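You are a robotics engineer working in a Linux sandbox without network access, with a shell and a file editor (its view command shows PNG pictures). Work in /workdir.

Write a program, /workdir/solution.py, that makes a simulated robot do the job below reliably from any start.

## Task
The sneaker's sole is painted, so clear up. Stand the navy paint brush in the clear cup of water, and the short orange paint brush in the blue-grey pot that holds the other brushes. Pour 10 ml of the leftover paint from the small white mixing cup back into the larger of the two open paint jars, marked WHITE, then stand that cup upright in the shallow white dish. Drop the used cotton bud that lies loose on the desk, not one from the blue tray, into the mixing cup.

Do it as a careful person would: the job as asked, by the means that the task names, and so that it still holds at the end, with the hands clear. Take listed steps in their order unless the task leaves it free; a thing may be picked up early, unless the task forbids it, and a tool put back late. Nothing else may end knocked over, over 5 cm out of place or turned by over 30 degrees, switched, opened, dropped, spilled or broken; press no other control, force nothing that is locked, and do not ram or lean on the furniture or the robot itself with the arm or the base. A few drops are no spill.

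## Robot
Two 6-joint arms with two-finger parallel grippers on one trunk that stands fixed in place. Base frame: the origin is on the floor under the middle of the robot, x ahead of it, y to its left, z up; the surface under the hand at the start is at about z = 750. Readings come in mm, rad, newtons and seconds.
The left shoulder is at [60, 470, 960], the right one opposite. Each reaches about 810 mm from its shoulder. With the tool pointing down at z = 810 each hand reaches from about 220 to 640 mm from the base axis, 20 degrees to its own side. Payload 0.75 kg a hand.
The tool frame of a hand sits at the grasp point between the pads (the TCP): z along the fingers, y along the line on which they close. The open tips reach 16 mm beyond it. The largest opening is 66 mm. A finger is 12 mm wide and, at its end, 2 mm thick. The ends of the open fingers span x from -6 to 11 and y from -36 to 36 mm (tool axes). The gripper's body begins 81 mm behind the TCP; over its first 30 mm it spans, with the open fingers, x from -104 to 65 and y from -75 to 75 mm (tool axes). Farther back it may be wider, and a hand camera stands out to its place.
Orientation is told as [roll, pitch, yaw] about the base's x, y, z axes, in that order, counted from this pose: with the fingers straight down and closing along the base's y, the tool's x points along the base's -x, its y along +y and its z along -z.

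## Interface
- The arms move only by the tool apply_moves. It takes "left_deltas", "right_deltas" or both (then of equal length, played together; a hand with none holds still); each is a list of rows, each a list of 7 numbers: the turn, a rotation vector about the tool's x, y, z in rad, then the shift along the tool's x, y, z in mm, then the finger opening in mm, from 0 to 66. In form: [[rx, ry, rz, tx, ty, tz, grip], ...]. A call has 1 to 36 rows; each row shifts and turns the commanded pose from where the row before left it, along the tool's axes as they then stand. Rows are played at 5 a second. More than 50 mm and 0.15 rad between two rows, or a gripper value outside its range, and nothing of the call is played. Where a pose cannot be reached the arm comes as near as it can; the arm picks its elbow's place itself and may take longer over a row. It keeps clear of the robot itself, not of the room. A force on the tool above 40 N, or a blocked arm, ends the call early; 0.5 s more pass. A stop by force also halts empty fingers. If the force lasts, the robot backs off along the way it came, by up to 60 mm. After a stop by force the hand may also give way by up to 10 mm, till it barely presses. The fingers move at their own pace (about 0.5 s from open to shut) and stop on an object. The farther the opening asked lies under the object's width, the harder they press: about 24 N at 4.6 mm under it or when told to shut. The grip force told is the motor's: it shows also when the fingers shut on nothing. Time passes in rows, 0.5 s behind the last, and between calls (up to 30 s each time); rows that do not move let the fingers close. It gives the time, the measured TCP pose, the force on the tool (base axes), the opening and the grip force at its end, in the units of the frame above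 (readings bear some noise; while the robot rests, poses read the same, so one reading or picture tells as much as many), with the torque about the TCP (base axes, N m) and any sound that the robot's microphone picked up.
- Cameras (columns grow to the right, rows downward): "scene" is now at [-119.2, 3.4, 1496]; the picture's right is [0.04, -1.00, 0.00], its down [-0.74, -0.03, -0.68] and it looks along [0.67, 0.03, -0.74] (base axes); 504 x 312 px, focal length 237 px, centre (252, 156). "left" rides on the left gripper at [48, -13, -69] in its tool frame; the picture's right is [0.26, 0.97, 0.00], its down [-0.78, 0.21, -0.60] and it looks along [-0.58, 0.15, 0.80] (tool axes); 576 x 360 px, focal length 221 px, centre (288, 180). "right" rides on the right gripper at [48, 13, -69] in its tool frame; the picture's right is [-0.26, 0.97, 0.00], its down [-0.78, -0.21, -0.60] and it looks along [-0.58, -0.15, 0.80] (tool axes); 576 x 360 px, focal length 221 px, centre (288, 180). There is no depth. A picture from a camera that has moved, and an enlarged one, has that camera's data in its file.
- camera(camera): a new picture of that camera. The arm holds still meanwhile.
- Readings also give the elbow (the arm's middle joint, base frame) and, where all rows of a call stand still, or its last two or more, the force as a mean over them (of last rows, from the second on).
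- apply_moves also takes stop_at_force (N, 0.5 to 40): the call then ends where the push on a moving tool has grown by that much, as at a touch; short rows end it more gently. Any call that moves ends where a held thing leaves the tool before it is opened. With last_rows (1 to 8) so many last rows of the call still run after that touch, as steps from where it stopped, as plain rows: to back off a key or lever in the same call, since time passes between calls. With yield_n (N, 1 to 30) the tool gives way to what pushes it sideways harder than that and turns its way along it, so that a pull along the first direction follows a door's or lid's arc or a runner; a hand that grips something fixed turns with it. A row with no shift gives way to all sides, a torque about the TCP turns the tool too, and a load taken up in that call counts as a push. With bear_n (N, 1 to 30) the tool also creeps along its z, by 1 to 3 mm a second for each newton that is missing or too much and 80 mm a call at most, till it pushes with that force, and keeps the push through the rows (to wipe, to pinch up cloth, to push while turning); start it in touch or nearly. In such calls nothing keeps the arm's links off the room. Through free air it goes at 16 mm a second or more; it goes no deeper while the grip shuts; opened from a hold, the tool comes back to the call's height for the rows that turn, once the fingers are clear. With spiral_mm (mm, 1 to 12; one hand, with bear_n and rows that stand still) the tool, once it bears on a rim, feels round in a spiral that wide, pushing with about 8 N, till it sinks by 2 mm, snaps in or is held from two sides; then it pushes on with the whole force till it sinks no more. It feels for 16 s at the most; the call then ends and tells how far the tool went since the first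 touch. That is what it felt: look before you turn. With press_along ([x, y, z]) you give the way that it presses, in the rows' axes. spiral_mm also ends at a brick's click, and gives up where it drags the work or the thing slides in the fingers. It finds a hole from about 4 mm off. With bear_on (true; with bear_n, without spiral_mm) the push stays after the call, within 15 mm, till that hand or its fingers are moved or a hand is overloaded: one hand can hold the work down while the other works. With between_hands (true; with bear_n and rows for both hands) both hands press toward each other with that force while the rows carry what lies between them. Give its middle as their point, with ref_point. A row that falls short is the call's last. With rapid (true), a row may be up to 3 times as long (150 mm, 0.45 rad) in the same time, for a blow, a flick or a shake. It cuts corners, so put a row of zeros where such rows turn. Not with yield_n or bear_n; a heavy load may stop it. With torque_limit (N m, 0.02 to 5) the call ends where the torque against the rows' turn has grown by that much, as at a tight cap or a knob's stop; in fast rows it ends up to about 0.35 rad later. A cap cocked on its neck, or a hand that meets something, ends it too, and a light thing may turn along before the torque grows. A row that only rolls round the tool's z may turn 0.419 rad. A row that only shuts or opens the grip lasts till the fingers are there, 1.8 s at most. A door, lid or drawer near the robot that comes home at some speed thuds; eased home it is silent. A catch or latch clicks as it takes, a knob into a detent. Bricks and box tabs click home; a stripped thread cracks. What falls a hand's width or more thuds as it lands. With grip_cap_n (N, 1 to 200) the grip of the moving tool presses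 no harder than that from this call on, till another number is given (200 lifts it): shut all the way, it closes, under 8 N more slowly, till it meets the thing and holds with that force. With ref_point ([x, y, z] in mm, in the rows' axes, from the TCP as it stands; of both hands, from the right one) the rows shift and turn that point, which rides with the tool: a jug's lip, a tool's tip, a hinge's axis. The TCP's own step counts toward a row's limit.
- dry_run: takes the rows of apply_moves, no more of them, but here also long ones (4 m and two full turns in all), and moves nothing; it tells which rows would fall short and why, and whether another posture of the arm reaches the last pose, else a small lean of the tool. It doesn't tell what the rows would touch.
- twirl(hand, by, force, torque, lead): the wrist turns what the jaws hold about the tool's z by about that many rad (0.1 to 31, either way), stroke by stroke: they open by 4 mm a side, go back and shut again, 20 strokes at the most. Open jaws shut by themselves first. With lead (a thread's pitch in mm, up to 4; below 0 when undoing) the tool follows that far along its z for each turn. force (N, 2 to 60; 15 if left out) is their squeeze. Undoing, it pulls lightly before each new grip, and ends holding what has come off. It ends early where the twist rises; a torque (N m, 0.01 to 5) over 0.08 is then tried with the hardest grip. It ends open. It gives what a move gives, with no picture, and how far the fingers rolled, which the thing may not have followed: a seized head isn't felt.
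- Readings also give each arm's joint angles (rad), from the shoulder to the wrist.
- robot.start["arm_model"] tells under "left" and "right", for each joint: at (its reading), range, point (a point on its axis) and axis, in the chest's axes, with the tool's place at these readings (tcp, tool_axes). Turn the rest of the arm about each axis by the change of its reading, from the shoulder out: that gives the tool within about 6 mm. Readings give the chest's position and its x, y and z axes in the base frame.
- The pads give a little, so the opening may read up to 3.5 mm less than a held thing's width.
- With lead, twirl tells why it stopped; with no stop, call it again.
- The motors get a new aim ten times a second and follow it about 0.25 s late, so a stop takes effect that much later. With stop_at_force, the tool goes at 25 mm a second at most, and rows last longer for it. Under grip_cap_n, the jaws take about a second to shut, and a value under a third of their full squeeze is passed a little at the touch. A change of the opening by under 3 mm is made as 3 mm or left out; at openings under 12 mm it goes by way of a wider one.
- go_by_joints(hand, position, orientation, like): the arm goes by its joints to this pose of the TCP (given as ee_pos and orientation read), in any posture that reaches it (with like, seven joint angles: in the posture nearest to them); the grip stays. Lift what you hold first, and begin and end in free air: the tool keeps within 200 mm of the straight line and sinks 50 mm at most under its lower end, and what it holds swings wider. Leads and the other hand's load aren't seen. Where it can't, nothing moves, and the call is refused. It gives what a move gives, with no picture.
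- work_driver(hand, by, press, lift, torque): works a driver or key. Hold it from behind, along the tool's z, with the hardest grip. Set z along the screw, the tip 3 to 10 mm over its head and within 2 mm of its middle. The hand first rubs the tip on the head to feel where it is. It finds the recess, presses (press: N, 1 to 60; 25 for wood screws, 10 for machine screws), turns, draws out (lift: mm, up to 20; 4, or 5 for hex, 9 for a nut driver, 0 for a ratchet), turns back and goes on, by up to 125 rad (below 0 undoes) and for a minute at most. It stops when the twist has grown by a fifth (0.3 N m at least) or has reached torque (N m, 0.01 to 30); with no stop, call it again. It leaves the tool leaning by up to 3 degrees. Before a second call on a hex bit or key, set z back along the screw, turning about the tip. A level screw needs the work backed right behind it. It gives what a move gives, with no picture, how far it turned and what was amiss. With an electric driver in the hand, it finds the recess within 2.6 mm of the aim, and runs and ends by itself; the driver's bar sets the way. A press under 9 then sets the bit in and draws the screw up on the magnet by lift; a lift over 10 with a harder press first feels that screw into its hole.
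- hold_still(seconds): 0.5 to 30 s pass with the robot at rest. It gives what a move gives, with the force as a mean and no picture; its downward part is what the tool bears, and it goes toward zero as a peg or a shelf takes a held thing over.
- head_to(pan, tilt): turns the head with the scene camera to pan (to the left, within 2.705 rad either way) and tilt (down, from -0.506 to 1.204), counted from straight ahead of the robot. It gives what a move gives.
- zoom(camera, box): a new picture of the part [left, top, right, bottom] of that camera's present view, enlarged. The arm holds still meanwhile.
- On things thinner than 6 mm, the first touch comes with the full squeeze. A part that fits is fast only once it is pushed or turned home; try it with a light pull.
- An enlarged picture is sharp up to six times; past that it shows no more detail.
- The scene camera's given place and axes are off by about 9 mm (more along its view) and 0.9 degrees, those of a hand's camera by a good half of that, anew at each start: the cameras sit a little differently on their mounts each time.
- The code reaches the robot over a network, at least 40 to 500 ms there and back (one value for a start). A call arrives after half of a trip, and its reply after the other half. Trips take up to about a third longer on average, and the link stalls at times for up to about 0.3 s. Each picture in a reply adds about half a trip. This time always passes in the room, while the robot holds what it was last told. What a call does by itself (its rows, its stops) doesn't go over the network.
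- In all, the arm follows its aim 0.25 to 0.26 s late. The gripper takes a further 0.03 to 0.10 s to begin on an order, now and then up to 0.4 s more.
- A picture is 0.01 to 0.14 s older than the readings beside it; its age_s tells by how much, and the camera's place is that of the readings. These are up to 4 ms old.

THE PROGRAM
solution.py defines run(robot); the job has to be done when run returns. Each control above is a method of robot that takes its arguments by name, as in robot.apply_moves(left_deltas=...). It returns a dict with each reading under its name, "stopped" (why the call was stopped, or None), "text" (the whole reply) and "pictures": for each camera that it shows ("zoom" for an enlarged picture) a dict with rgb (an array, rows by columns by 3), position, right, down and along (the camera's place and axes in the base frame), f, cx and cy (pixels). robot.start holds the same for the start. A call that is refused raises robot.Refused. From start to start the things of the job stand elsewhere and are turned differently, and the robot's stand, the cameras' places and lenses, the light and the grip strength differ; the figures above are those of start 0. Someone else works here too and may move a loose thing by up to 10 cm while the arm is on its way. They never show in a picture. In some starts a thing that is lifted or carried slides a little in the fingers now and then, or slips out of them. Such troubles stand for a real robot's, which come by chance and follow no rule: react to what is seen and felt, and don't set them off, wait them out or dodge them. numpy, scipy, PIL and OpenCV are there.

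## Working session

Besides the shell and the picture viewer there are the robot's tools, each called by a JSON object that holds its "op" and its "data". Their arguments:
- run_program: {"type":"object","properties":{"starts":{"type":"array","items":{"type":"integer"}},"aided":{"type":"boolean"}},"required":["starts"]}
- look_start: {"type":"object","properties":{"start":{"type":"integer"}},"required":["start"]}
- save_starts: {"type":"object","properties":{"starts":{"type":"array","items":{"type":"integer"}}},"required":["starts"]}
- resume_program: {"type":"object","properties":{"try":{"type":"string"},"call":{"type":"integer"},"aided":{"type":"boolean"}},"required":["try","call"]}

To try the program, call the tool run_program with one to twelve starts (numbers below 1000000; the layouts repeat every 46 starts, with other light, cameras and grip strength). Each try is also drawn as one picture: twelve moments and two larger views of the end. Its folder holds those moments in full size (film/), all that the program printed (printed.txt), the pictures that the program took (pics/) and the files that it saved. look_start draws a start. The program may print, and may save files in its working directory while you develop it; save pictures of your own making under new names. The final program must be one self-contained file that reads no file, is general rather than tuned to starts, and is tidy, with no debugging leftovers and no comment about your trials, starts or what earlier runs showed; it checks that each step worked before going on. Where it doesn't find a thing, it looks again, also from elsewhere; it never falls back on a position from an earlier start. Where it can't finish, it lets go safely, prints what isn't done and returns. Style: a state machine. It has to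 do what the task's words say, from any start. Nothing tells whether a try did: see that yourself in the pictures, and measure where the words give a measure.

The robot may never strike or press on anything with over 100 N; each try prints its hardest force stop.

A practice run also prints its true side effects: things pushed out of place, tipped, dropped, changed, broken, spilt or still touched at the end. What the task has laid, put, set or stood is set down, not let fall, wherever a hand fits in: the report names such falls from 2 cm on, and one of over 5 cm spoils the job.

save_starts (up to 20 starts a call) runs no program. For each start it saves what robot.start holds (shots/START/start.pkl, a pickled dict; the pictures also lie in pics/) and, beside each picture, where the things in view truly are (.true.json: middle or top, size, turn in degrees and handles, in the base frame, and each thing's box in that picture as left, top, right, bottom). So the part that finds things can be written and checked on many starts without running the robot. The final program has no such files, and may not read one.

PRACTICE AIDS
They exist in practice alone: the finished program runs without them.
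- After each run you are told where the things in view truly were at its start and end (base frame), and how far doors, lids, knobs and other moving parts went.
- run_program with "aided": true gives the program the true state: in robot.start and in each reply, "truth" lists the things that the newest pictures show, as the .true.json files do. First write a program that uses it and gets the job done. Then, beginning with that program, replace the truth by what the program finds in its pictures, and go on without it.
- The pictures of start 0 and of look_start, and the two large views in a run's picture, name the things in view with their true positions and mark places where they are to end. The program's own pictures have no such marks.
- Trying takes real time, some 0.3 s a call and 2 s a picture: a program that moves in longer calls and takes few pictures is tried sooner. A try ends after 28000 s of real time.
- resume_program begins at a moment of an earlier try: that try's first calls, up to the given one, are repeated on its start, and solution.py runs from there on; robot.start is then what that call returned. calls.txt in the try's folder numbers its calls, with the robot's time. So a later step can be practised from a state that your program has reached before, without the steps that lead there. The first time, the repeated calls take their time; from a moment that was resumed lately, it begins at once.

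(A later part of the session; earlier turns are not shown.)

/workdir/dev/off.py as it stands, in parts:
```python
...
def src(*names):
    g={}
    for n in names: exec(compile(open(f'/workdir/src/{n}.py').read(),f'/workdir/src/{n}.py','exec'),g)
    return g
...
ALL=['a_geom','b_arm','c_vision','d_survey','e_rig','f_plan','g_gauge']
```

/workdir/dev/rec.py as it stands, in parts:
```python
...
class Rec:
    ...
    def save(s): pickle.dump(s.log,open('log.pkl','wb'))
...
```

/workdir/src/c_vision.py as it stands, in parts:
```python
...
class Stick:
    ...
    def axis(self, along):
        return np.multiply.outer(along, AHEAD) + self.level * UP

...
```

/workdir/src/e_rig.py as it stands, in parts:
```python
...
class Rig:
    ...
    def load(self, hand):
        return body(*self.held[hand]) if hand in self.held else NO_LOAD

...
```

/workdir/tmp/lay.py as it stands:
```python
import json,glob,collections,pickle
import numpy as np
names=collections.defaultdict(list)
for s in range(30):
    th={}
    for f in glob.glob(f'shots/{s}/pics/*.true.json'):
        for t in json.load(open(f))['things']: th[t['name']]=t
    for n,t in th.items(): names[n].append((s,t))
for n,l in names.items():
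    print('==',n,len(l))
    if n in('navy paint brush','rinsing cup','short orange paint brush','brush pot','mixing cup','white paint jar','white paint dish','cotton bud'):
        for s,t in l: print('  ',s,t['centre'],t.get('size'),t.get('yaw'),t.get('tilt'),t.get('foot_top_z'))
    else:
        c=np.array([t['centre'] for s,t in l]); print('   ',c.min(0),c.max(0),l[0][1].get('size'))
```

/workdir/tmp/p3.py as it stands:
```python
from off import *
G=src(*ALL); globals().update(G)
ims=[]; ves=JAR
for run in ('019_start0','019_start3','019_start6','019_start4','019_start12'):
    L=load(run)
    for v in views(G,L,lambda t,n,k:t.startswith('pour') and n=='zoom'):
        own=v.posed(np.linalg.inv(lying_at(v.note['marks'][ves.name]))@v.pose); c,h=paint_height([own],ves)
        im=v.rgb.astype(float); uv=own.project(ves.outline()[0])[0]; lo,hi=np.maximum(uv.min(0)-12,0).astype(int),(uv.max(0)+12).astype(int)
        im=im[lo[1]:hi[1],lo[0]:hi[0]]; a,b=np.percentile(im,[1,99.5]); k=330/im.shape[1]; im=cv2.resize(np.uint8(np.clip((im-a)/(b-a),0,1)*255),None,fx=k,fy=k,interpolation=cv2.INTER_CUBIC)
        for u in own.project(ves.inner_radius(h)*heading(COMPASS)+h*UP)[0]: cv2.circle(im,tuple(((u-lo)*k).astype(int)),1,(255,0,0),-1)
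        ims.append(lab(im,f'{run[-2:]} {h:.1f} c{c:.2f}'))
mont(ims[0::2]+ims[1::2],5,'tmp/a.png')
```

```bash
cd /workdir && ./py - <<'E'
import glob,numpy as np,cv2,json
from PIL import Image
def L(r,n): return np.array(Image.open(glob.glob(f'runs/{r}/pics/{n:03d}_*.png')[0]).convert('RGB'))
T=[]
for r,n in (('046_start149',174),('047_start149',166),('046_start149',173),('047_start149',165),('046_start149',169),('047_start149',158)):
    im=cv2.resize(L(r,n),(720,450),interpolation=cv2.INTER_CUBIC); cv2.putText(im,r[:3]+':'+str(n),(4,20),0,.7,(255,0,0),2); T.append(im)
    print(json.load(open(glob.glob(f'runs/{r}/pics/{n:03d}_*.json')[0])))
Image.fromarray(np.vstack([np.hstack(T[i:i+2]) for i in range(0,6,2)])).save('tmp/a.png')
E
```

```text
{'position': [-126.8, 0.1, 1486.0], 'right': [0.0017, -1.0, 0.0], 'down': [-0.8127, -0.0013, -0.5826], 'along': [0.5826, 0.001, -0.8127], 'f': 833.3, 'cx': 332.0, 'cy': 360.0, 'age_s': 0.044}
{'position': [-127.0, -0.0, 1485.8], 'right': [0.0001, -1.0, 0.0], 'down': [-0.814, -0.0001, -0.5808], 'along': [0.5808, 0.0001, -0.814], 'f': 833.3, 'cx': 332.0, 'cy': 364.0, 'age_s': 0.052}
{'position': [585.1, -59.6, 1053.1], 'right': [0.0682, -0.8477, -0.526], 'down': [-0.993, -0.0067, -0.118], 'along': [0.0966, 0.5303, -0.8423], 'f': 220.8, 'cx': 288.0, 'cy': 180.0, 'age_s': 0.04}
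{'position': [583.2, -55.8, 1053.5], 'right': [0.0753, -0.852, -0.5182], 'down': [-0.9923, -0.0127, -0.1232], 'along': [0.0984, 0.5234, -0.8464], 'f': 220.8, 'cx': 288.0, 'cy': 180.0, 'age_s': 0.048}
{'position': [406.5, -296.1, 843.6], 'right': [-0.8193, -0.5439, 0.1812], 'down': [0.0046, 0.3099, 0.9507], 'along': [-0.5733, 0.7799, -0.2514], 'f': 220.8, 'cx': 288.0, 'cy': 180.0, 'age_s': 0.045}
{'position': [408.0, -296.3, 845.8], 'right': [-0.8138, -0.5519, 0.182], 'down': [0.0047, 0.3069, 0.9518], 'along': [-0.5811, 0.7754, -0.2471], 'f': 220.8, 'cx': 288.0, 'cy': 180.0, 'age_s': 0.046}
```

View /workdir/tmp/a.png

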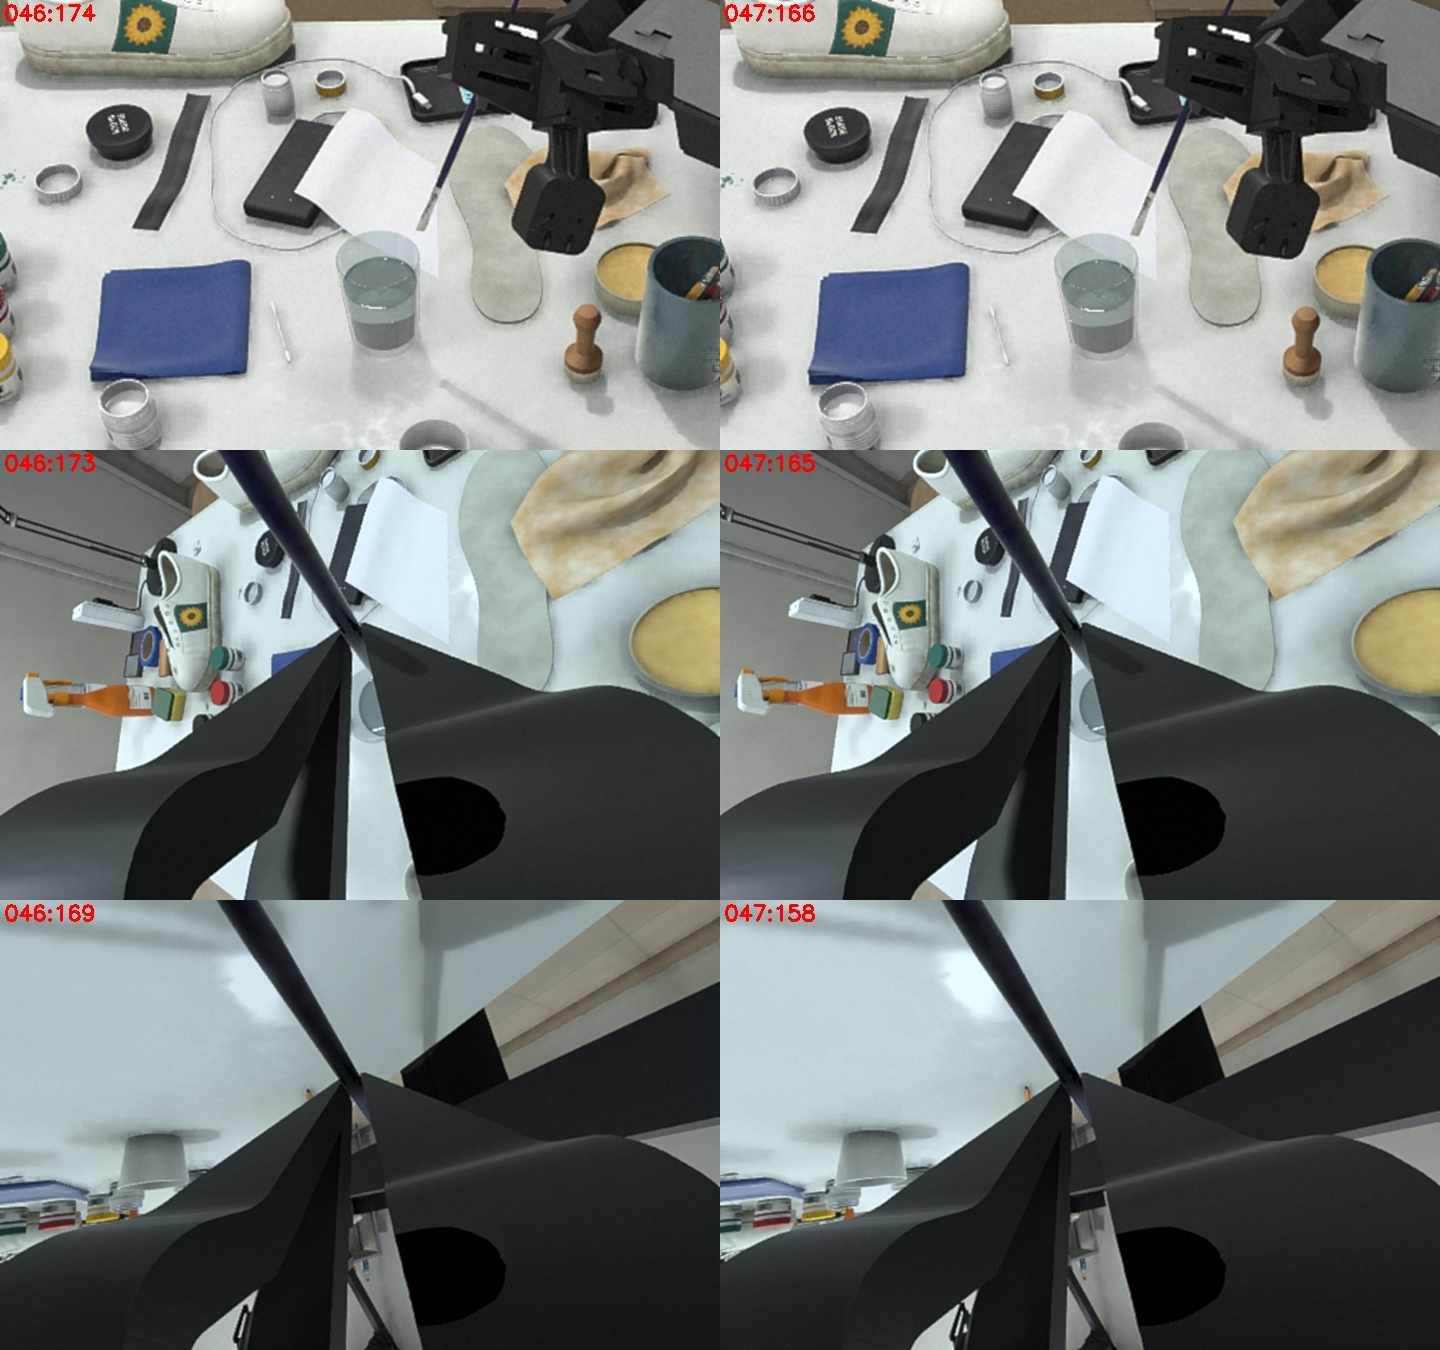

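```bash
cd /workdir && sed -n 1,110p src/c_vision.py; cat dev/off.py; head -50 dev/p3.py; ls runs/*/log.pkl | wc -l; ls runs/*/log.pkl | tail -40 | tr '\n' ' '
```

```text
# ---------------------------------------------------------------------------- the things

@dataclass(frozen=True)
class Round:
    """A thing that is known by a level circle: a bright rim `band` wide, or a dark disc if that is 0."""
    name: str
    radius: float
    level: float
    band: float
    colour: str
    girth: float
    height: float
    bore: tuple = ()   # heights and inner radii, from the floor to the rim

    def inner_radius(self, height):
        return np.interp(height, *zip(*self.bore))

    def volume(self, low, high):
        """The ml that fit in between two heights."""
        return np.pi * (self.inner_radius(np.linspace(low, high, 20)) ** 2).mean() * (high - low) / 1000

    def outline(self):
        """Points on the circle, the direction across it and the width of the band there."""
        across = heading(np.arange(32) * np.pi / 16)
        return self.radius * across + self.level * UP, across, np.full(32, self.band)


@dataclass(frozen=True)
class Stick:
    """A long thing lying along its own x, known by its shaft from `tail` to `neck`."""
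    name: str
    length: float
    tail: float
    neck: float
    thick: float
    colour: str

    @property
    def level(self):
        return self.thick / 2

    def axis(self, along):
        return np.multiply.outer(along, AHEAD) + self.level * UP

    def widths(self, along):
        if self.colour == "white":
            return np.where(np.abs(along) > 25, self.thick, 2.6)
        share = (along - self.tail) / (self.neck - self.tail)
        return np.interp(share, [0, 0.4, 0.75, 1], [3.6, 6.0, self.thick, 6.0])

    def outline(self):
        """Points along the shaft and, unless it is as pale as the desk, at its ends, where the band's width is 0."""
        along, ends = np.linspace(self.tail + 5, self.neck - 5, 24), 4 * (self.colour != "white")
        points = self.axis(np.r_[along, [self.tail] * ends, [self.neck] * ends]) - 0.5 * UP
        across = np.array([[0.0, 1, 0]] * 24 + [[-1, 0, 0]] * ends + [[1, 0, 0]] * ends)
        return points, across, np.r_[self.widths(along), np.zeros(2 * ends)]


CUP = Round("mixing cup", 26.3, 45.3, 1.4, "white", 27, 45.3, ((2, 19.6), (21.3, 21.7), (45.3, 25.7)))
JAR = Round("white paint jar", 18.75, 42.3, 1.8, "white", 21, 42.3, ((31.3, 19.9), (31.7, 18.3), (42.3, 18.1)))
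DISH = Round("white dish", 34.8, 29, 2.2, "white", 36, 29, ((7.5, 20), (29, 33.7)))
CUP_IN_DISH = Round("cup in the dish", 26.3, 52.8, 1.4, "white", 36, 52.8, ((9.5, 19.6), (28.8, 21.7), (52.8, 25.7)))
GLASS = Round("cup of water", 30.2, 59, 0, "water", 34, 85, ((5, 26), (85, 32.3)))
POT = Round("brush pot", 33.5, 100, 0, "slate", 38, 100, ((5, 31), (100, 33.5)))
CAPS = [Round(colour + " jar", 21.0, 44.2, 0, colour, 22, 45) for colour in ("yellow", "red", "green")]
NAVY = Stick("navy brush", 200, -100, 57.5, 7, "navy")
ORANGE = Stick("orange brush", 150, -75, 32.5, 7, "orange")
OTHER_BRUSH = Stick("brush in the pot", 190, -95, 45, 7, "warm")
BUD = Stick("cotton bud", 72, -35.5, 35.5, 5, "white")

HAS_COLOUR = {  # tests on the logarithm of red, green and blue against the desk's
    "white": lambda r, g, b: (g > -0.6) & (abs(r - g) < 0.07) & (abs(b - g) < 0.14),
    "water": lambda r, g, b: (-1.0 < g) & (g < -0.15) & (0.04 < g - r) & (g - r < 0.4) & (abs(b - g) < 0.12),
    "slate": lambda r, g, b: (g < -0.9) & (-0.1 < b - r) & (b - r < 0.7),
    "yellow": lambda r, g, b: (g > -0.6) & (g - b > 0.6),
    "red": lambda r, g, b: (r - g > 0.6) & (abs(g - b) < 0.4),
    "green": lambda r, g, b: (g - r > 0.35) & (g > b),
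    "navy": lambda r, g, b: (g < -0.15) & (b > g),
    "orange": lambda r, g, b: (r - b > 0.8) & (r - g > 0.27 * (r - b)) & (r - g < 0.6 * (r - b)),
    "warm": lambda r, g, b: r - b > 0.4,
}
CHANNEL = {  # weights of those logarithms under which a shaft or rim stands out, or a disc is dark
    "white": (0.33, 0.34, 0.33), "water": (0.6, 0.4, 0), "slate": (0.2, 0.4, 0.4), "yellow": (0, 0, 1),
    "red": (0, 0.5, 0.5), "green": (1, 0, 0), "navy": (-0.5, -0.5, 0), "orange": (0.5, 0, -1),
    "warm": (1, 0, -1),
}


def clear_contrast(thing):
    """The step in its channel that counts as a clear edge of this thing."""
    return {"white": 0.035, "water": 0.05}.get(thing.colour, 0.15)


# ---------------------------------------------------------------------------- pictures

class View:
    """A picture with its camera's pose (right, down, along) and a mask of what is not hidden."""

    def __init__(self, picture):
        self.rgb = np.asarray(picture["rgb"])
        self.f, self.centre = picture["f"], np.array([picture["cx"], picture["cy"]], float)
        self.pose = frame(np.column_stack([picture[k] for k in ("right", "down", "along")]), picture["position"])
        self.log = np.log(self.rgb.astype(np.float32) + 10)
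        self.clear = np.ones(self.rgb.shape[:2], np.uint8)

    def posed(self, pose):
        """The same picture with the camera's pose given in another frame."""
        other = copy.copy(self)
        other.pose = pose
        return other
# offline helpers
import sys,pickle,glob; sys.path.insert(0,'/workdir/dev')
import vz
from vz import load,pics,mont
import numpy as np, cv2
np.set_printoptions(precision=2,suppress=True,linewidth=200)
def truth(L,first=True):
    T={}
    for n,k,o in L:
        for t in o.get('truth') or []:
            if not first or t['name'] not in T: T[t['name']]=t
    return T
def mosaic(P):
    T=[p for p in P if p['tag']=='tile'][:6]
    m=dict(T[0]); m['rgb']=np.vstack([np.hstack([p['rgb'] for p in T[j*3:j*3+3]]) for j in range(2)]); return m
def src(*names):
    g={}
    for n in names: exec(compile(open(f'/workdir/src/{n}.py').read(),f'/workdir/src/{n}.py','exec'),g)
    return g
TN={'mixing cup':'mixing cup','white paint jar':'white paint jar','white dish':'white paint dish','cup of water':'rinsing cup','brush pot':'brush pot','yellow jar':'yellow paint jar','red jar':'red paint jar','green jar':'green jar cap','navy brush':'navy paint brush','orange brush':'short orange paint brush','cotton bud':'cotton bud'}
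def tstate(T,name):
    if TN[name] not in T:
        o={'yellow jar':[484,346],'red jar':[547,366],'green jar':[610,378]}.get(name)
        return None if o is None else np.r_[np.array(o)+np.array(T['brush pot']['centre'][:2])-[505,-225],0]
    t=T[TN[name]]; return np.r_[t['centre'][:2],np.radians(t['yaw']) if t['size'][0]>2*t['size'][1] else 0]
def hview(G,S,p,h,opening=66):
    v=G['View'](p); m=v.posed(S.mount(h))
    for sd in(1,-1): m.hide(G['finger_corners'](opening,sd),1.5 if h in S.tips else 6)
    return v
def readq(G,st,h):
    from scipy.spatial.transform import Rotation
    return G['inverse'](h,G['frame'](Rotation.from_euler("xyz", st[h + "_orientation"]).as_matrix() @ G['rot_y'](np.pi),st[h+'_ee_pos']))
def draw(G,S,v,shot=None,k=1):
    im=cv2.resize(v.rgb,None,fx=k,fy=k,interpolation=cv2.INTER_CUBIC); m=cv2.resize(v.clear,None,fx=k,fy=k,interpolation=0)==0
    im[...,2][m]=im[...,2][m]//2+60
    used={tuple(s) for s,t in shot.traces} if shot else set()
    for th,sl in S.marks.items():
        uv,z=v.project(G['place'](G['lying_at'](S.x[sl]),th.outline()[0]))
        for u,d in zip(uv,z):
            if d>5 and abs(u).max()<5000: cv2.circle(im,tuple(np.round((u*k-.5)*16).astype(int)),12,(0,220,0) if tuple(sl) in used else (255,0,0),-1,cv2.LINE_AA,4)
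    return im

def views(G,L,cond):
    out=[]
    for i,(n,k,o) in enumerate(L):
        N=o.get('note')
        if N and o.get('pictures') and cond(o['tag'],n,k):
            p=dict(next(iter(o['pictures'].values())))
            if 'mosaic' in N: m=N['mosaic']; p.update(rgb=m['rgb'],f=m['f'],cx=m['centre'][0],cy=m['centre'][1])
            v=G['View'](p); v.pose=N['pose']; v.note=N; v.tag=o['tag']; v.i=i; v.cam=k['camera']; v.zoom=n=='zoom'; v.truth={t['name']:t for t in o.get('truth') or []}
            if 'clear' in N: v.clear=np.unpackbits(N['clear'])[:v.clear.size].reshape(v.clear.shape)
            out.append(v)
    return out
def lab(v,s=None,size=None):
    im=v.rgb.copy() if hasattr(v,'rgb') else v.copy()
    if size: k=min(size[0]/im.shape[1],size[1]/im.shape[0]); im=cv2.resize(im,None,fx=k,fy=k,interpolation=cv2.INTER_AREA)
    cv2.putText(im,s if s is not None else f'{v.i} {v.tag[:22]}',(4,14),0,.5,(255,0,0),1); return im
ALL=['a_geom','b_arm','c_vision','d_survey','e_rig','f_plan','g_gauge']


LOG=open('dbg.txt','w')
def dbg(*a): print(*a,file=LOG,flush=True)
def first_look(rig):
    r=rig.robot
    for h in SIDE: rig.arms[h].go_afresh(PARKED[h])
    r.head_to(pan=0,tilt=0.95); rig.wide=View(r.camera(camera='scene')['pictures']['scene'])
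    r.tag='tile'; shot,v=rig.head_view(WORK_AREA); r.tag=''
    for th in [CUP,JAR,DISH,GLASS,POT,*CAPS,NAVY,ORANGE]:
        F=find(v,th,WORK_AREA)
        if F: rig.survey.mark(th,F[0][1])
    rig.survey.absorb(shot,[v]); rig.clutter=clutter_columns(v)
def run(robot):
    r=Rec(robot); rig=Rig(r); h='left'; arm=rig.arms[h]
    try:
        first_look(rig); S=rig.survey
        r.tag='cal'; rig.calibrate(h,np.mean([S.spot(t,30) for t in(CUP,JAR,DISH)],0)); S=rig.survey
        def around(th,k=1.25): return place(lying_at(S.state(th)),th.outline()[0]*[k,k,1])
        def levels(things,k,V=((0,-12,140),(55,12,140),(-55,15,140))):
          for th in things:
            for turn,tilt,d in V:
                rig.travel(h,rig.free_viewpoint(h,S.spot(th,35),turn*DEG,tilt*DEG,d,15)); r.tag=f'lev {k} '+th.name
                W,seen=rig.look(h,np.vstack([around(th),around(th)-UP*25])); dbg(k,th.name,'%.2f %.1f'%(seen[th].quality,seen[th].shift),S.state(th),arm.clock); r.log[-1][2]['est']=(W[-1].pose,S.state(th))
        levels((CUP,),0)
        tau=28*DEG; yaws=np.arange(0,360,10)*DEG
        def cupframe(spot,yaw,theta):
            T=frame(tool_axes(yaw,tau),spot-26.5*heading(yaw)-4*UP); return turned(T,theta*heading(yaw+np.pi/2),spot)
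        def val(T,ob,op): q=rig.joints(h,T); return min(rig.clearance(h,q,ob,op),100*joint_room(q))
        for k,top in enumerate((76,),1):
            into=JAR; free=np.array([300.,-10,DESK])
            def grasp(yaw): return frame(tool_axes(yaw,tau),S.spot(CUP,41))
            ob=rig.obstacles([CUP]); home=S.state(CUP).copy()
            gy=max(yaws,key=lambda y:min(val(grasp(y),ob,66),val(shifted(grasp(y),UP*45),ob,66)))
            rig.travel(h,shifted(grasp(gy),UP*45),within=2); r.tag='pre'; V,seen=rig.look(h)
            rig.slide(h,shifted(grasp(gy),UP*25),within=1.5); rig.slide(h,grasp(gy),6,within=1.5); cup=lying_at(S.state(CUP))
            arm.set_grip(0,grip_cap_n=10); G0=rig.tool(h); hold=np.linalg.inv(G0)@cup; del S.marks[CUP]
            rig.slide(h,shifted(rig.tool(h),UP*60),8)
            rig.loads[h]=np.array([[*place(hold,[0,0,z]),27] for z in(20,30)])
            def pour(yaw,th): return cupframe(free+UP*(20+np.clip(25*np.tan(np.clip(85*DEG-th,0,1.4))+8,12,56))-4*heading(yaw),yaw,th)
            ob=rig.obstacles(); yaw=max(yaws,key=lambda y:min(val(pour(y,t*DEG),ob,54) for t in(0,30,60,max(85,top))))
            rig.travel(h,pour(yaw,0),level=True)
            def tilt(a,b,step): arm.follow(paced(h,[rig.joints(h,pour(yaw,t*DEG)) for t in np.linspace(a,b,12)],step))
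            def snap(t):
                T=rig.tool(h); r.tag=f'pour {k} {t}'; r.zoom(camera=h,box=[160,80,416,240]); r.log[-1][2]['est']=(T@S.mount(h),T@hold,S.state(into)); r.log[-1][2]['clk']=arm.clock
                dbg(k,t,'clock',arm.clock,'tilt %.1f'%(np.arccos((T@hold)[2,2])/DEG),arm.width)
            r.tag=f'held {k}'; T=rig.tool(h); r.camera(camera=h); r.log[-1][2]['est']=(T@S.mount(h),T@hold,S.state(into))
            tilt(0,40,14); tilt(40,top,10); arm.rest(8); snap(top)
            tilt(top,0,14)
            rig.travel(h,shifted(G0,UP*50),level=True,within=2); rig.slide(h,G0,6,within=1.5)
116
runs/029_start64/log.pkl runs/029_start65/log.pkl runs/029_start68/log.pkl runs/030_start46/log.pkl runs/030_start59/log.pkl runs/030_start63/log.pkl runs/030_start69/log.pkl runs/035_start101/log.pkl runs/035_start52/log.pkl runs/035_start59/log.pkl runs/035_start63/log.pkl runs/035_start77/log.pkl runs/036_start101/log.pkl runs/036_start147/log.pkl runs/036_start53/log.pkl runs/036_start55/log.pkl runs/037_start100/log.pkl runs/037_start102/log.pkl runs/037_start103/log.pkl runs/037_start145/log.pkl runs/037_start193/log.pkl runs/037_start92/log.pkl runs/037_start93/log.pkl runs/037_start94/log.pkl runs/037_start95/log.pkl runs/037_start96/log.pkl runs/037_start97/log.pkl runs/037_start98/log.pkl runs/038_start101/log.pkl runs/038_start147/log.pkl runs/038_start193/log.pkl runs/038_start94/log.pkl runs/038_start95/log.pkl runs/038_start97/log.pkl runs/040_start38/log.pkl runs/040_start39/log.pkl runs/041_start38/log.pkl runs/041_start39/log.pkl runs/042_start39/log.pkl runs/047_start149/log.pkl 
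```

```bash
cd /workdir && cat > tmp/mg.py <<'E'
from off import *
G=src(*ALL)
TH={t.name:t for t in (G['NAVY'],G['ORANGE'],G['BUD'])}; VES={'navy brush':G['GLASS'],'orange brush':G['POT'],'cotton bud':G['CUP_IN_DISH']}
rows={k:[] for k in TH}
for f in sorted(glob.glob('runs/*/log.pkl')):
    if f[5:8]<sys.argv[1]: continue
    L=pickle.load(open(f,'rb')); last=None
    for n,k,o in L:
        N=o.get('note')
        if not N or 'watch' not in o.get('tag','') or not N.get('held'): continue
        (h,(name,H)),=N['held'].items(); th,v=TH[name],VES[name]
        if v.name not in N['marks']: continue
        P=N['tools'][h]@H; ends=G['place'](P,th.axis([-th.length/2,th.length/2]))-np.r_[N['marks'][v.name][:2],G['DESK']]
        lo,hi=ends[np.argsort(ends[:,2])]; d=(hi-lo)/(hi-lo)[2]; rim,wide=v.bore[-1]
        if lo[2]<rim: continue
        at=lo+d*(rim-lo[2]); oth=N.get('standing',{}).get(v.name) if v is G['POT'] else None
        sh=lo+d*(np.linspace(5,140,28)-lo[2])[:,None]
        fo=(np.linalg.norm(sh[:,None]-oth[:,:3],axis=2)-oth[:,3]).min() if oth is not None and len(oth) else np.nan
        rows[name].append((f[5:-8],np.degrees(np.arctan(np.hypot(*d[:2]))),wide-np.hypot(*at[:2]),fo))
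for k,R in rows.items():
    A=np.array([r[1:] for r in R]); print(k,len(R))
    for j,n in enumerate(('lean','rim margin','others')): print('  ',n,np.nanpercentile(A[:,j],[0,10,25,50,75,90,100]).round(1) if np.isfinite(A[:,j]).any() else '')
    print('  ',[(r[0],round(r[2],1)) for r in sorted(R,key=lambda r:r[2])[:6]], [(r[0],np.round(r[1:],1)) for r in R if '149' in r[0]])
E
./py tmp/mg.py 025
```

```text
navy brush 60
   lean [17.  17.5 17.9 23.6 24.1 24.3 24.8]
   rim margin [ 7.   9.2 10.8 11.9 15.1 16.7 20.5]
   others 
   [('029_start59', np.float64(7.0)), ('037_start100', np.float64(7.3)), ('025_start54', np.float64(8.1)), ('047_start149', np.float64(8.3)), ('036_start147', np.float64(8.4)), ('035_start77', np.float64(8.9))] [('047_start149', array([23.1,  8.3,  nan]))]
orange brush 52
   lean [ 4.  10.1 15.5 16.1 16.2 16.5 17.3]
   rim margin [ 4.9  6.5  6.9  8.1  9.4 10.5 13.3]
   others [ 4.6  6.3  7.2  8.6 10.4 11.7 14.3]
   [('029_start68', np.float64(4.9)), ('035_start101', np.float64(5.2)), ('036_start53', np.float64(5.7)), ('027_start58', np.float64(6.0)), ('037_start97', np.float64(6.4)), ('030_start59', np.float64(6.5))] [('047_start149', array([16.3,  6.8, 10.4]))]
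cotton bud 53
   lean [13.9 19.9 20.  20.2 20.4 20.8 26. ]
   rim margin [10.3 12.7 14.5 15.5 16.1 17.4 19.1]
   others 
   [('029_start59', np.float64(10.3)), ('029_start59', np.float64(11.8)), ('037_start93', np.float64(11.8)), ('037_start96', np.float64(12.3)), ('029_start65', np.float64(12.4)), ('037_start145', np.float64(12.5))] [('047_start149', array([20.2, 15.5,  nan]))]
```

```bash
cd /workdir && cat dev/sub.py; cat src/a_geom.py | sed -n 1,100p; cat dev/fake.py dev/lay.py | head -90
```

```text
def sub(p,*pairs):
    s=open(p).read()
    for a,b in pairs:
        assert s.count(a)==1,(p,a,s.count(a))
        s=s.replace(a,b)
    open(p,'w').write(s)
def between(p,a,b,new):
    s=open(p).read(); i=s.index(a); j=s.index(b,i); open(p,'w').write(s[:i]+new+s[j:])
"""Clears up the painting desk: brushes away, 10 ml of paint back, cup into the dish, bud into the cup.

The arms' readings are some degrees off, so every picture also refines a model of the arms and
cameras (Survey), and every move is planned in that model.  Lengths are in mm, angles in rad.
"""
import copy
import heapq
import itertools
from dataclasses import dataclass
from functools import partial

import cv2
import numpy as np
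from scipy.ndimage import binary_dilation, gaussian_filter1d, label, map_coordinates
from scipy.spatial.transform import Rotation

DEG = np.pi / 180
DESK = 750.0
AHEAD, UP = np.array([1.0, 0.0, 0.0]), np.array([0.0, 0.0, 1.0])
COMPASS = np.arange(0, 360, 15) * DEG
SIDE = {"left": 1.0, "right": -1.0}


class Trouble(Exception):
    """A step did not work out."""


class Missing(Trouble):
    """A thing is not to be had at the place where it was thought to be."""

    def __init__(self, thing, why="does not show"):
        super().__init__(f"the {thing.name} {why} where it was expected")
        self.thing = thing


# ---------------------------------------------------------------------------- geometry

def unit(v):
    return v / np.linalg.norm(v, axis=-1, keepdims=True)


def heading(angle):
    """Level unit vector(s) at this angle from the base's x."""
    return np.stack([np.cos(angle), np.sin(angle), np.zeros_like(angle, float)], -1)


def bearing(vector):
    return np.arctan2(vector[..., 1], vector[..., 0])


def rot(vector):
    return Rotation.from_rotvec(vector).as_matrix()


def rotvec(matrix):
    return Rotation.from_matrix(matrix).as_rotvec()


def rot_z(angle):
    axes = np.zeros(np.shape(angle) + (3, 3))
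    axes[..., 0, 0] = axes[..., 1, 1] = np.cos(angle)
    axes[..., 1, 0], axes[..., 0, 1], axes[..., 2, 2] = np.sin(angle), -np.sin(angle), 1
    return axes


def rot_y(angle):
    axes = np.zeros(np.shape(angle) + (3, 3))
    axes[..., 0, 0] = axes[..., 2, 2] = np.cos(angle)
    axes[..., 0, 2], axes[..., 2, 0], axes[..., 1, 1] = np.sin(angle), -np.sin(angle), 1
    return axes


def frame(axes, origin, own=(0, 0, 0)):
    """The pose(s) with these axes whose point `own` lies at `origin`."""
    origin = origin - (axes @ np.asarray(own, float)[..., None])[..., 0]
    pose = np.zeros(origin.shape[:-1] + (4, 4))
    pose[..., :3, :3], pose[..., :3, 3], pose[..., 3, 3] = axes, origin, 1
    return pose


def place(pose, points):
    return np.asarray(points, float) @ pose[:3, :3].T + pose[:3, 3]


def shifted(pose, shift):
    return frame(pose[..., :3, :3], pose[..., :3, 3] + shift)


def combinations(*values):
    """One flat array for each list of values, which together hold every combination."""
    return [column.ravel() for column in np.meshgrid(*values, indexing="ij")]


def turned(pose, turn, pivot):
    return frame(rot(turn), pivot, pivot) @ pose


def gap(a, b):
    """Distance and angle between two poses."""
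    return np.linalg.norm(a[:3, 3] - b[:3, 3]), np.linalg.norm(rotvec(a[:3, :3].T @ b[:3, :3]))
from off import *
import lay,time
G=src('a_geom','b_arm','c_vision','d_survey','e_rig','f_plan'); globals().update(G)
_C=None
def fake(s):
    global _C
    T=lay.layout(s)
    class R: start=pickle.load(open('/workdir/shots/0/start.pkl','rb'))
    rig=Rig(R()); rig.wide=View(pickle.load(open("/workdir/tmp/head1.pkl","rb")))
    if _C is None:
        v=View(pickle.load(open('/workdir/tmp/head1.pkl','rb'))); _C=clutter_columns(v)
    C=_C.copy(); d=np.array(T['brush pot']['centre'][:2])-[505,-325]; C[:,:2]+=d; 
    for th in [CUP,JAR,DISH,GLASS,POT,*CAPS,NAVY,ORANGE,BUD]:
        st=tstate(T,th.name)
        if st is not None:
            rig.survey.mark(th,st)
            if th not in CAPS: rig.unseen=outside(rig.unseen,st,150)
    C=C[np.hypot(*(C[:,:2]-rig.survey.state(POT)[:2]).T)>50]; rig.clutter=C
    rig.standing[POT]=np.vstack([rod([28,y,5],[-70,y,168],4) for y in(-7,6)])
    return rig
import json,glob,numpy as np
def layout(s):
    T={}
    for f in sorted(glob.glob(f'/workdir/shots/{s}/pics/*.true.json')):
        for t in json.load(open(f))['things']: T.setdefault(t['name'],t)
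    return T
if __name__=='__main__':
    N=['navy paint brush','short orange paint brush','rinsing cup','brush pot','mixing cup','white paint jar','white paint dish','cotton bud']
    for s in range(30):
        T=layout(s); o=f'{s:2d} '
        for n in N:
            t=T.get(n); o+=('-' if t is None else '%d,%d'%tuple(t['centre'][:2])+(',%d'%t['yaw'] if t['size'][0]>2*t['size'][1] else '')).ljust(14 if 'brush'==n[-5:] else 9)
        if 'cotton bud' in T:
            b=np.array(T['cotton bud']['centre'][:2]); o+=' L%d R%d g%d'%(np.hypot(*(b-[60,470])),np.hypot(*(b-[60,-470])),np.hypot(*(b-T['rinsing cup']['centre'][:2])))
        print(o)
    seen={}
    for s in range(30):
        T=layout(s); dy=T['brush pot']['centre'][1]+225; dx=T['brush pot']['centre'][0]-505
        for n,t in T.items():
            if n not in N and 'size' in t and n not in seen and 380<t['centre'][0]-dx<720 and abs(t['centre'][1]-dy)<480 and t['centre'][2]>750: seen[n]=(t['centre'][0]-dx,t['centre'][1]-dy,t['size'][0],t['size'][1],t['foot_top_z'][1],t['yaw'])
    print('; '.join(f'{n} '+','.join('%d'%x for x in v) for n,v in seen.items()))
```

```bash
cd /workdir && sed -n 110,441p src/c_vision.py
```

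```text
        return other

    def project(self, points):
        """Pixel and depth of points in the base frame."""
        local = (np.asarray(points, float) - self.pose[:3, 3]) @ self.pose[:3, :3]
        depth = np.maximum(local[..., 2], 1.0)
        return self.centre + self.f * local[..., :2] / depth[..., None], depth

    def hide(self, points, margin):
        """Masks the convex body with these corners."""
        pixels, depth = self.project(points)
        polygon = cv2.convexHull(np.clip(pixels[depth > 1], -2e4, 2e4).astype(np.int32))
        if polygon is not None:
            cv2.fillConvexPoly(self.clear, polygon, 0)
            cv2.polylines(self.clear, [polygon], True, 0, int(2 * margin * self.f / depth.max()) + 1)

    def sees(self, points):
        pixels, depth = self.project(points)
        return (sample(self.clear, pixels, order=0, mode="constant") > 0) & (depth > 1)

    def colour(self, points):
        pixels = self.project(points)[0]
        return np.array([np.median(sample(self.log[..., k], pixels)) for k in range(3)])

    def channel(self, colour):
        return self.log @ np.float32(CHANNEL[colour])

    def flatten(self, image, grid):
        """The picture as it lies on a grid's plane, and where it is known."""
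        to_camera = np.linalg.inv(self.pose) @ grid.to_base
        lens = np.array([[self.f, 0, self.centre[0] - 0.5], [0, self.f, self.centre[1] - 0.5], [0, 0, 1]])
        warp, flags = lens @ to_camera[:3], cv2.INTER_LINEAR | cv2.WARP_INVERSE_MAP
        flat = cv2.warpPerspective(image, warp, grid.size, flags=flags, borderMode=cv2.BORDER_REPLICATE)
        known = cv2.warpPerspective(self.clear, warp, grid.size, flags=cv2.WARP_INVERSE_MAP) > 0
        columns, rows = np.arange(grid.size[0]), np.arange(grid.size[1])[:, None]
        return flat, known & (warp[2, 0] * columns + warp[2, 1] * rows + warp[2, 2] > 1)

    def desk_colour(self, area):
        flat, known = self.flatten(self.log, Grid(area.middle, DESK, area.half, 4))
        colours = flat[known] if known.sum() > 20 else self.log.reshape(-1, 3)
        order = np.argsort(colours.min(1))
        return np.median(colours[order[len(order) // 2:len(order) * 5 // 6]], 0)


class Grid:
    """Pixels `step` mm apart on a level plane; the columns run along `yaw`."""

    def __init__(self, middle, z, half, step, yaw=0.0):
        self.size = tuple(2 * int(h / step) + 1 for h in half)
        axes = rot_z(yaw)[:, :2] * step
        corner = np.r_[middle[:2], z] - axes @ (np.array(self.size) // 2)
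        self.to_base = np.vstack([np.column_stack([axes, corner]), [0, 0, 1]])

    def point(self, row, column):
        return (np.stack([column, row, np.ones_like(row)], -1) @ self.to_base.T)[..., :3]


@dataclass
class Area:
    middle: np.ndarray
    half: tuple

    def corners(self, height):
        ways = np.column_stack(combinations((1, -1), (1, -1), (0, 1)))
        return np.r_[self.middle[:2], DESK] + ways * [*self.half, height]

    def holds(self, points):
        return (np.abs(points[..., :2] - self.middle[:2]) <= self.half).all(-1)


WORK_AREA = Area(np.array([430.0, -20.0]), (235, 540))


def sample(image, pixels, order=1, mode="nearest"):
    return map_coordinates(image, [pixels[..., 1] - 0.5, pixels[..., 0] - 0.5], order=order, mode=mode)


def edge_field(image, contrast):
    """Edges as complex numbers: twice the gradient's angle, and a length that levels off at 1."""
    smooth = cv2.GaussianBlur(image, (0, 0), 0.7)
    slope = np.atleast_3d(cv2.Sobel(smooth, cv2.CV_32F, 1, 0) + 1j * cv2.Sobel(smooth, cv2.CV_32F, 0, 1)) / 8
    return (slope ** 2).mean(2) / ((np.abs(slope) ** 2).mean(2) + (contrast / 2) ** 2)


def blurred(field, blur):
    return cv2.GaussianBlur(field.real, (0, 0), blur) + 1j * cv2.GaussianBlur(field.imag, (0, 0), blur)


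def edge_votes(field, pixels, ahead):
    """How well the edges at these pixels run toward the pixels `ahead`, from -1 to 1."""
    way = (ahead - pixels) @ [1, 1j] + 1e-9
    return -(sample(field, pixels, mode="constant") * np.conj(way) / way).real


CLIMB_STEPS = np.array([np.zeros(6)] + [sign * row for sign in (1, -1) for row in [
    *np.eye(6), *(np.eye(6)[i] + way * np.eye(6)[j] for i in range(3) for j in range(3, 6) for way in (1, -1))]])


def best_climb(score, trials, fields, strides, apart):
    """The best score and change (turn, shift) that is reached uphill from the best few trials, field by field."""
    scores = np.concatenate([score(part, fields[0]) for part in np.array_split(trials, len(trials) // 500 + 1)])
    starts, results = [], []
    for trial in trials[np.argsort(-scores)[:200]]:
        if len(starts) < 6 and all(np.abs(trial - other).max() > apart for other in starts):
            starts.append(trial)
    for change in starts:
        for field, stride in zip(fields, strides):
            for _ in range(15):
                values = score(change + stride * CLIMB_STEPS, field)
                change = change + stride * CLIMB_STEPS[values.argmax()]
                if values.argmax() == 0:
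                    break
        results.append((values.max(), change))
    return max(results, key=lambda result: result[0])


def peaks(score, count, spacing):
    """Row and column of the best local maxima."""
    rows, columns = np.nonzero(score >= np.maximum(cv2.dilate(score, np.ones((spacing, spacing))), 1e-3))
    best = np.argsort(-score[rows, columns])[:count]
    return list(zip(rows[best], columns[best]))


def lying_at(state):
    """The frame(s) of a thing that is at x, y and turned by yaw."""
    return frame(rot_z(state[..., 2]), state * [1, 1, 0] + DESK * UP)


@dataclass
class Trace:
    """Where a picture shows a thing's outline: for each point found, a line through the picture."""
    points: np.ndarray    # in the thing's own frame
    normals: np.ndarray   # across the outline in the picture
    offsets: np.ndarray   # of that line from the picture's centre, in focal lengths
    sigmas: np.ndarray
    shown: float          # share of the outline that is in view
    quality: float        # how clearly that share shows, 0 to 1
    shift: float          # mm between the outline and where it was expected

    @property
    def clear(self):
        return self.quality > 0.7 and self.shown > 0.3

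    @property
    def missing(self):
        return self.quality < 0.7 and self.shown > 0.3


def trace(view, thing, pose, reach):
    """Follows a thing's outline in the picture, up to `reach` mm from where `pose` puts it."""
    own, across, widths = thing.outline()
    shown = view.sees(place(pose, own))
    if isinstance(thing, Round) and thing in CAPS:   # only against the desk is a cap's edge clear
        shown &= (across @ pose[:3, :3].T) @ unit(pose[:3, 3] + thing.level * UP - view.pose[:3, 3]) > -0.05
    if shown.sum() < 8:
        return Trace(own[:0], np.zeros((0, 2)), np.zeros(0), np.zeros(0), shown.mean(), 0.0, 0.0)
    own, across, widths = own[shown], across[shown], widths[shown]
    points = place(pose, own)
    pixels, depth = view.project(points)
    scale = view.f / depth
    tangents = unit(view.project(place(pose, own + 0.2 * np.cross(UP, across)))[0] - pixels)
    outward = view.project(place(pose, own + across))[0] - pixels
    normals = tangents[:, ::-1] * [1, -1]
    normals *= np.sign((normals * outward).sum(1))[:, None]
    is_stick = isinstance(thing, Stick)
    per_mm = (normals * outward).sum(1)
    half = np.maximum(0.9, widths / 2 * (scale if is_stick else per_mm))
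    pitch = max(0.5, np.median(scale) * np.clip(reach / 25, 1 / 6, 1 / 3))
    farthest = int(reach * np.median(scale) / pitch)
    steps = np.arange(-farthest - farthest // 3 - 5, farthest + farthest // 3 + 6) * pitch
    spread = np.where(widths > 0, 1.0, 0.3 if is_stick else 1.0) * np.maximum(scale, 1)
    image = view.channel(thing.colour)

    def slopes(aside):
        spots = pixels[:, None] + (steps + aside[:, None])[..., None] * normals[:, None]
        profile = np.mean([sample(image, spots + (k * spread[:, None] * tangents)[:, None])
                           for k in (-1.4, -0.7, 0, 0.7, 1.4)], 0)
        return 3 * gaussian_filter1d(profile, 1.5, order=1, mode="nearest")

    rising, falling = slopes(-half * (widths > 0)), -slopes(half * (widths > 0))
    band = rising + falling
    if not is_stick:   # a rim that is wide enough to show both edges may be darker than what lies beside it
        either = np.maximum(rising, -0.6 * rising) + np.maximum(falling, -0.6 * falling)
        band = np.where(half[:, None] > 1.2, either, band)
    response = np.where((widths > 0)[:, None], band / 2, falling if is_stick else rising) / clear_contrast(thing)
    clarity = np.tanh(cv2.dilate(response, np.ones((1, 3))).clip(0))
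    bulge = own[:, 0] * (normals @ normals[0]) * (widths > 0) if is_stick else np.ones(len(own))
    whole, third = np.arange(-farthest, farthest + 1), np.arange(-(farthest // 3), farthest // 3 + 1)
    shifts = np.column_stack(combinations(whole, whole, third))   # in the picture, and a turn or a change of size
    lengths = np.linalg.norm(shifts * [1, 1, 3], axis=1)
    shifts, lengths = shifts[lengths <= farthest], lengths[lengths <= farthest]
    bins = np.rint(shifts @ np.vstack([normals.T, bulge / (np.abs(bulge).max() + 1e-9)])).astype(int) + len(steps) // 2
    rows = np.arange(len(own))
    scores = (clarity + 0.3 * np.tanh(response / 2))[rows, bins].mean(1) - 1e-3 * lengths
    if is_stick:   # seen aslant, a ferrule's far end comes near enough to pass for the handle's
        scores[(np.abs(steps[bins]) > reach * per_mm + 2)[:, widths == 0].any(1)] = -np.inf
    best = scores.argmax()
    window = bins[best][:, None] + np.arange(-3, 4)
    top = window[rows, response[rows[:, None], window].argmax(1)]
    before, peak, after = (response[rows, top + k] for k in (-1, 0, 1))
    good = (peak > 0.4) & (peak >= before) & (peak >= after)
    moved = steps[top] + pitch * (before - after) / np.minimum(2 * (before - 2 * peak + after), -1e-9)
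    offsets = (((pixels - view.centre) * normals).sum(1) + moved) / view.f
    sigmas = np.hypot(0.5 / view.f, 0.4 / depth) * np.where(is_stick & (widths == 0), 2.5, 1)
    return Trace(own[good], normals[good], offsets[good], sigmas[good], shown.mean(),
                 clarity[rows, bins[best]].mean(), lengths[best] * pitch / np.median(scale))


def find_round(view, thing, area):
    """Places that show this round thing's circle and colour."""
    grid = Grid(area.middle, DESK + thing.level, np.add(area.half, thing.radius), 1.0)
    flat, known = view.flatten(view.log, grid)
    field = edge_field(flat @ np.float32(CHANNEL[thing.colour]), clear_contrast(thing)) * known
    span = np.arange(-int(thing.radius) - 3, int(thing.radius) + 4)
    spots = span + 1j * span[:, None]
    ring = np.exp(-0.5 * (np.abs(spots) - thing.radius) ** 2)
    ring = ring / ring.sum() * np.exp(2j * np.angle(spots))
    score = sum(cv2.filter2D(np.float32(part(field)), -1, np.float32(part(ring)), borderType=cv2.BORDER_CONSTANT)
                for part in (np.real, np.imag))
    desk, inside = view.desk_colour(area), spots[np.abs(spots) < 0.8 * thing.radius]
    found = []
    for row, column in peaks(score, 25, 9):
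        middle = grid.point(row, column)
        if area.holds(middle):
            rows = np.clip(row + inside.imag.astype(int), 0, flat.shape[0] - 1)
            columns = np.clip(column + inside.real.astype(int), 0, flat.shape[1] - 1)
            disc = flat[rows, columns][known[rows, columns]]
            if len(disc) > len(inside) / 2 and HAS_COLOUR[thing.colour](*(np.median(disc, 0) - desk)):
                found.append((score[row, column], np.r_[middle[:2], 0.0]))
    if thing is JAR:   # its lid shows the same ring, but no wall under it
        edges = blurred(edge_field(view.log, 0.06), 1)
        for index, (score, state) in enumerate(found):
            around = heading(bearing(view.pose[:2, 3] - state[:2]) + np.linspace(-1.3, 1.3, 16))
            foot = place(lying_at(state), 20.5 * np.stack([around, around + 0.01 * np.cross(UP, around)]))
            found[index] = (score + edge_votes(edges, *view.project(foot)[0]).mean(), state)
    return sorted(found, key=lambda candidate: -candidate[0])


def find_lines(area, level, step, turn, reach, rate):
    """The best lines in an area, as (score, state); `rate(grid)` scores those along a grid's rows."""
    found = []
    for yaw in np.arange(0, np.pi, turn):
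        grid = Grid(area.middle, DESK + level, np.abs(rot_z(yaw)[:2, :2]) @ area.half + reach, step, yaw)
        score = rate(grid)
        found += [(score[peak], np.r_[grid.point(*peak)[:2], yaw]) for peak in peaks(score, 6, 15)]
    apart = []
    for score, state in sorted(found, key=lambda candidate: -candidate[0]):
        if area.holds(state) and all(np.linalg.norm(state[:2] - other[:2]) > 30 for _, other in apart):
            apart.append((score, state))
    return apart


def beside(image, rows, columns=0):
    """The image moved by so many rows and columns, one way and the other."""
    return [np.roll(image, (way * rows, way * columns), (0, 1)) for way in (1, -1)]


def ridges(image, rows, slack=0.0):
    """How much brighter each pixel is than both of those so many rows away."""
    above, below = (image - other for other in beside(image, rows))
    return np.minimum((above + below) / 2, 3 * np.minimum(above, below) + slack)


def find_bud(view, area):
    """Places on the bare desk, within the work area, that show a fine line with a bright bulb at each end."""
    tint = view.log - view.desk_colour(area)
    image = np.dstack([view.channel("white"), np.float32((np.ptp(tint, axis=2) < 0.25) & (tint.min(2) > -0.8))])

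    def rate(grid):
        flat, known = view.flatten(image, grid)
        gray = cv2.GaussianBlur(flat[..., 0], (0, 0), 2.5, sigmaY=0.5)
        bright = cv2.dilate(np.tanh(ridges(gray, 4, 0.03) / 0.1), np.ones((3, 1)))
        fine = cv2.dilate(np.tanh((2 * gray - sum(beside(gray, 2))) / 0.12), np.ones((3, 1)))
        line, bare = cv2.blur(fine, (65, 1)), cv2.blur(flat[..., 1] * known, (81, 13))
        around = np.maximum(*beside(cv2.blur(fine, (15, 1)), 0, 47)) + np.maximum(*beside(line, 10))
        return ((np.minimum(*beside(bright, 0, 29)) + line) / 2 - 0.35 * around) * np.clip(4 * bare - 3, 0, 1)

    return [(score, state) for score, state in find_lines(area, BUD.level, 1.0, 4 * DEG, 55, rate)
            if score > 0.5 and WORK_AREA.holds(state)]


def find_brush(view, thing, area):
    """Places that show a handle of this brush's colour; those off the bare desk count for less."""
    image = view.channel(thing.colour)
    if thing is NAVY:   # closes the gloss along the handle
        image = cv2.morphologyEx(image, cv2.MORPH_CLOSE, np.ones((3, 3)))

    def rate(grid):
        flat, known = view.flatten(image, grid)
        ridge = ridges(cv2.GaussianBlur(flat, (0, 0), 2.5, sigmaY=0.6), 4)
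        return cv2.blur(np.clip(ridge / 0.5, -0.3, 1) * known, (int((thing.neck - thing.tail) / 1.5), 1))

    found, desk = [], view.desk_colour(area)
    for score, line in find_lines(area, thing.level, 1.5, 2 * DEG, thing.length / 2, rate)[:8]:
        state = brush_state(view, image, thing, line)
        handle, aside = place(lying_at(state), thing.outline()[0]), 9 * heading(state[2] + np.pi / 2)
        handle = handle[view.sees(handle)]
        if len(handle):
            own, *flanks = (view.colour(handle + way * aside) - desk for way in (0, 1, -1))
            if HAS_COLOUR["navy" if thing is NAVY else "warm"](*own):
                found.append((score * (1 if np.min(flanks) > -0.8 else 0.5), state))
    return sorted(found, key=lambda candidate: -candidate[0])[:2]


def brush_state(view, image, thing, line):
    """Finds from its taper and its ferrule which way round a brush lies on this line, from its handle's ends where."""
    strip, known = view.flatten(np.dstack([image, view.channel("white")]),
                                Grid(line, DESK + thing.level, (170, 8), 0.5, line[2]))
    (flat, gray), (ground, light) = strip.transpose(2, 0, 1), np.minimum(strip[0], strip[-1]).T
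    depth = np.median((flat - ground).max(0)[260:420])
    widths = 0.5 * np.clip(2 * (flat - ground) / max(depth, 0.1) - 0.5, 0, 1).sum(0)
    dark = np.tanh((light - gray.min(0)) / 0.3)
    usable = known.all(0) & (np.maximum(flat[0], flat[-1]) < np.median(ground) + depth / 2) \
        & (light > np.percentile(light, 75) - 0.8)
    way, shift = combinations((1, -1), np.arange(-80.0, 81))
    own = way[:, None] * (np.linspace(-170, 170, len(widths)) - shift[:, None])
    errors = np.select([np.abs(own) > thing.length / 2, own < thing.neck],
                       [widths + dark, np.abs(widths - thing.widths(own))], np.abs(widths - 2) / 2 + 2 * (1 - dark))
    rough = np.argmin(errors @ usable)
    ends = np.exp(-((own - thing.tail) / 3) ** 2) - np.exp(-((own - thing.neck) / 3) ** 2)
    near = (way == way[rough]) & (np.abs(shift - shift[rough]) <= 25)
    best = np.argmax(np.where(near, way * (ends @ (np.gradient(widths) * usable)), -np.inf))
    return np.r_[line[:2] + shift[best] * heading(line[2])[:2], line[2] + (way[best] < 0) * np.pi]


def find(view, thing, area):
    """Places in the area where the picture may show the thing, as (score, state), best first."""
    if thing is BUD:
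        return find_bud(view, area)
    return (find_round if isinstance(thing, Round) else find_brush)(view, thing, area)
```

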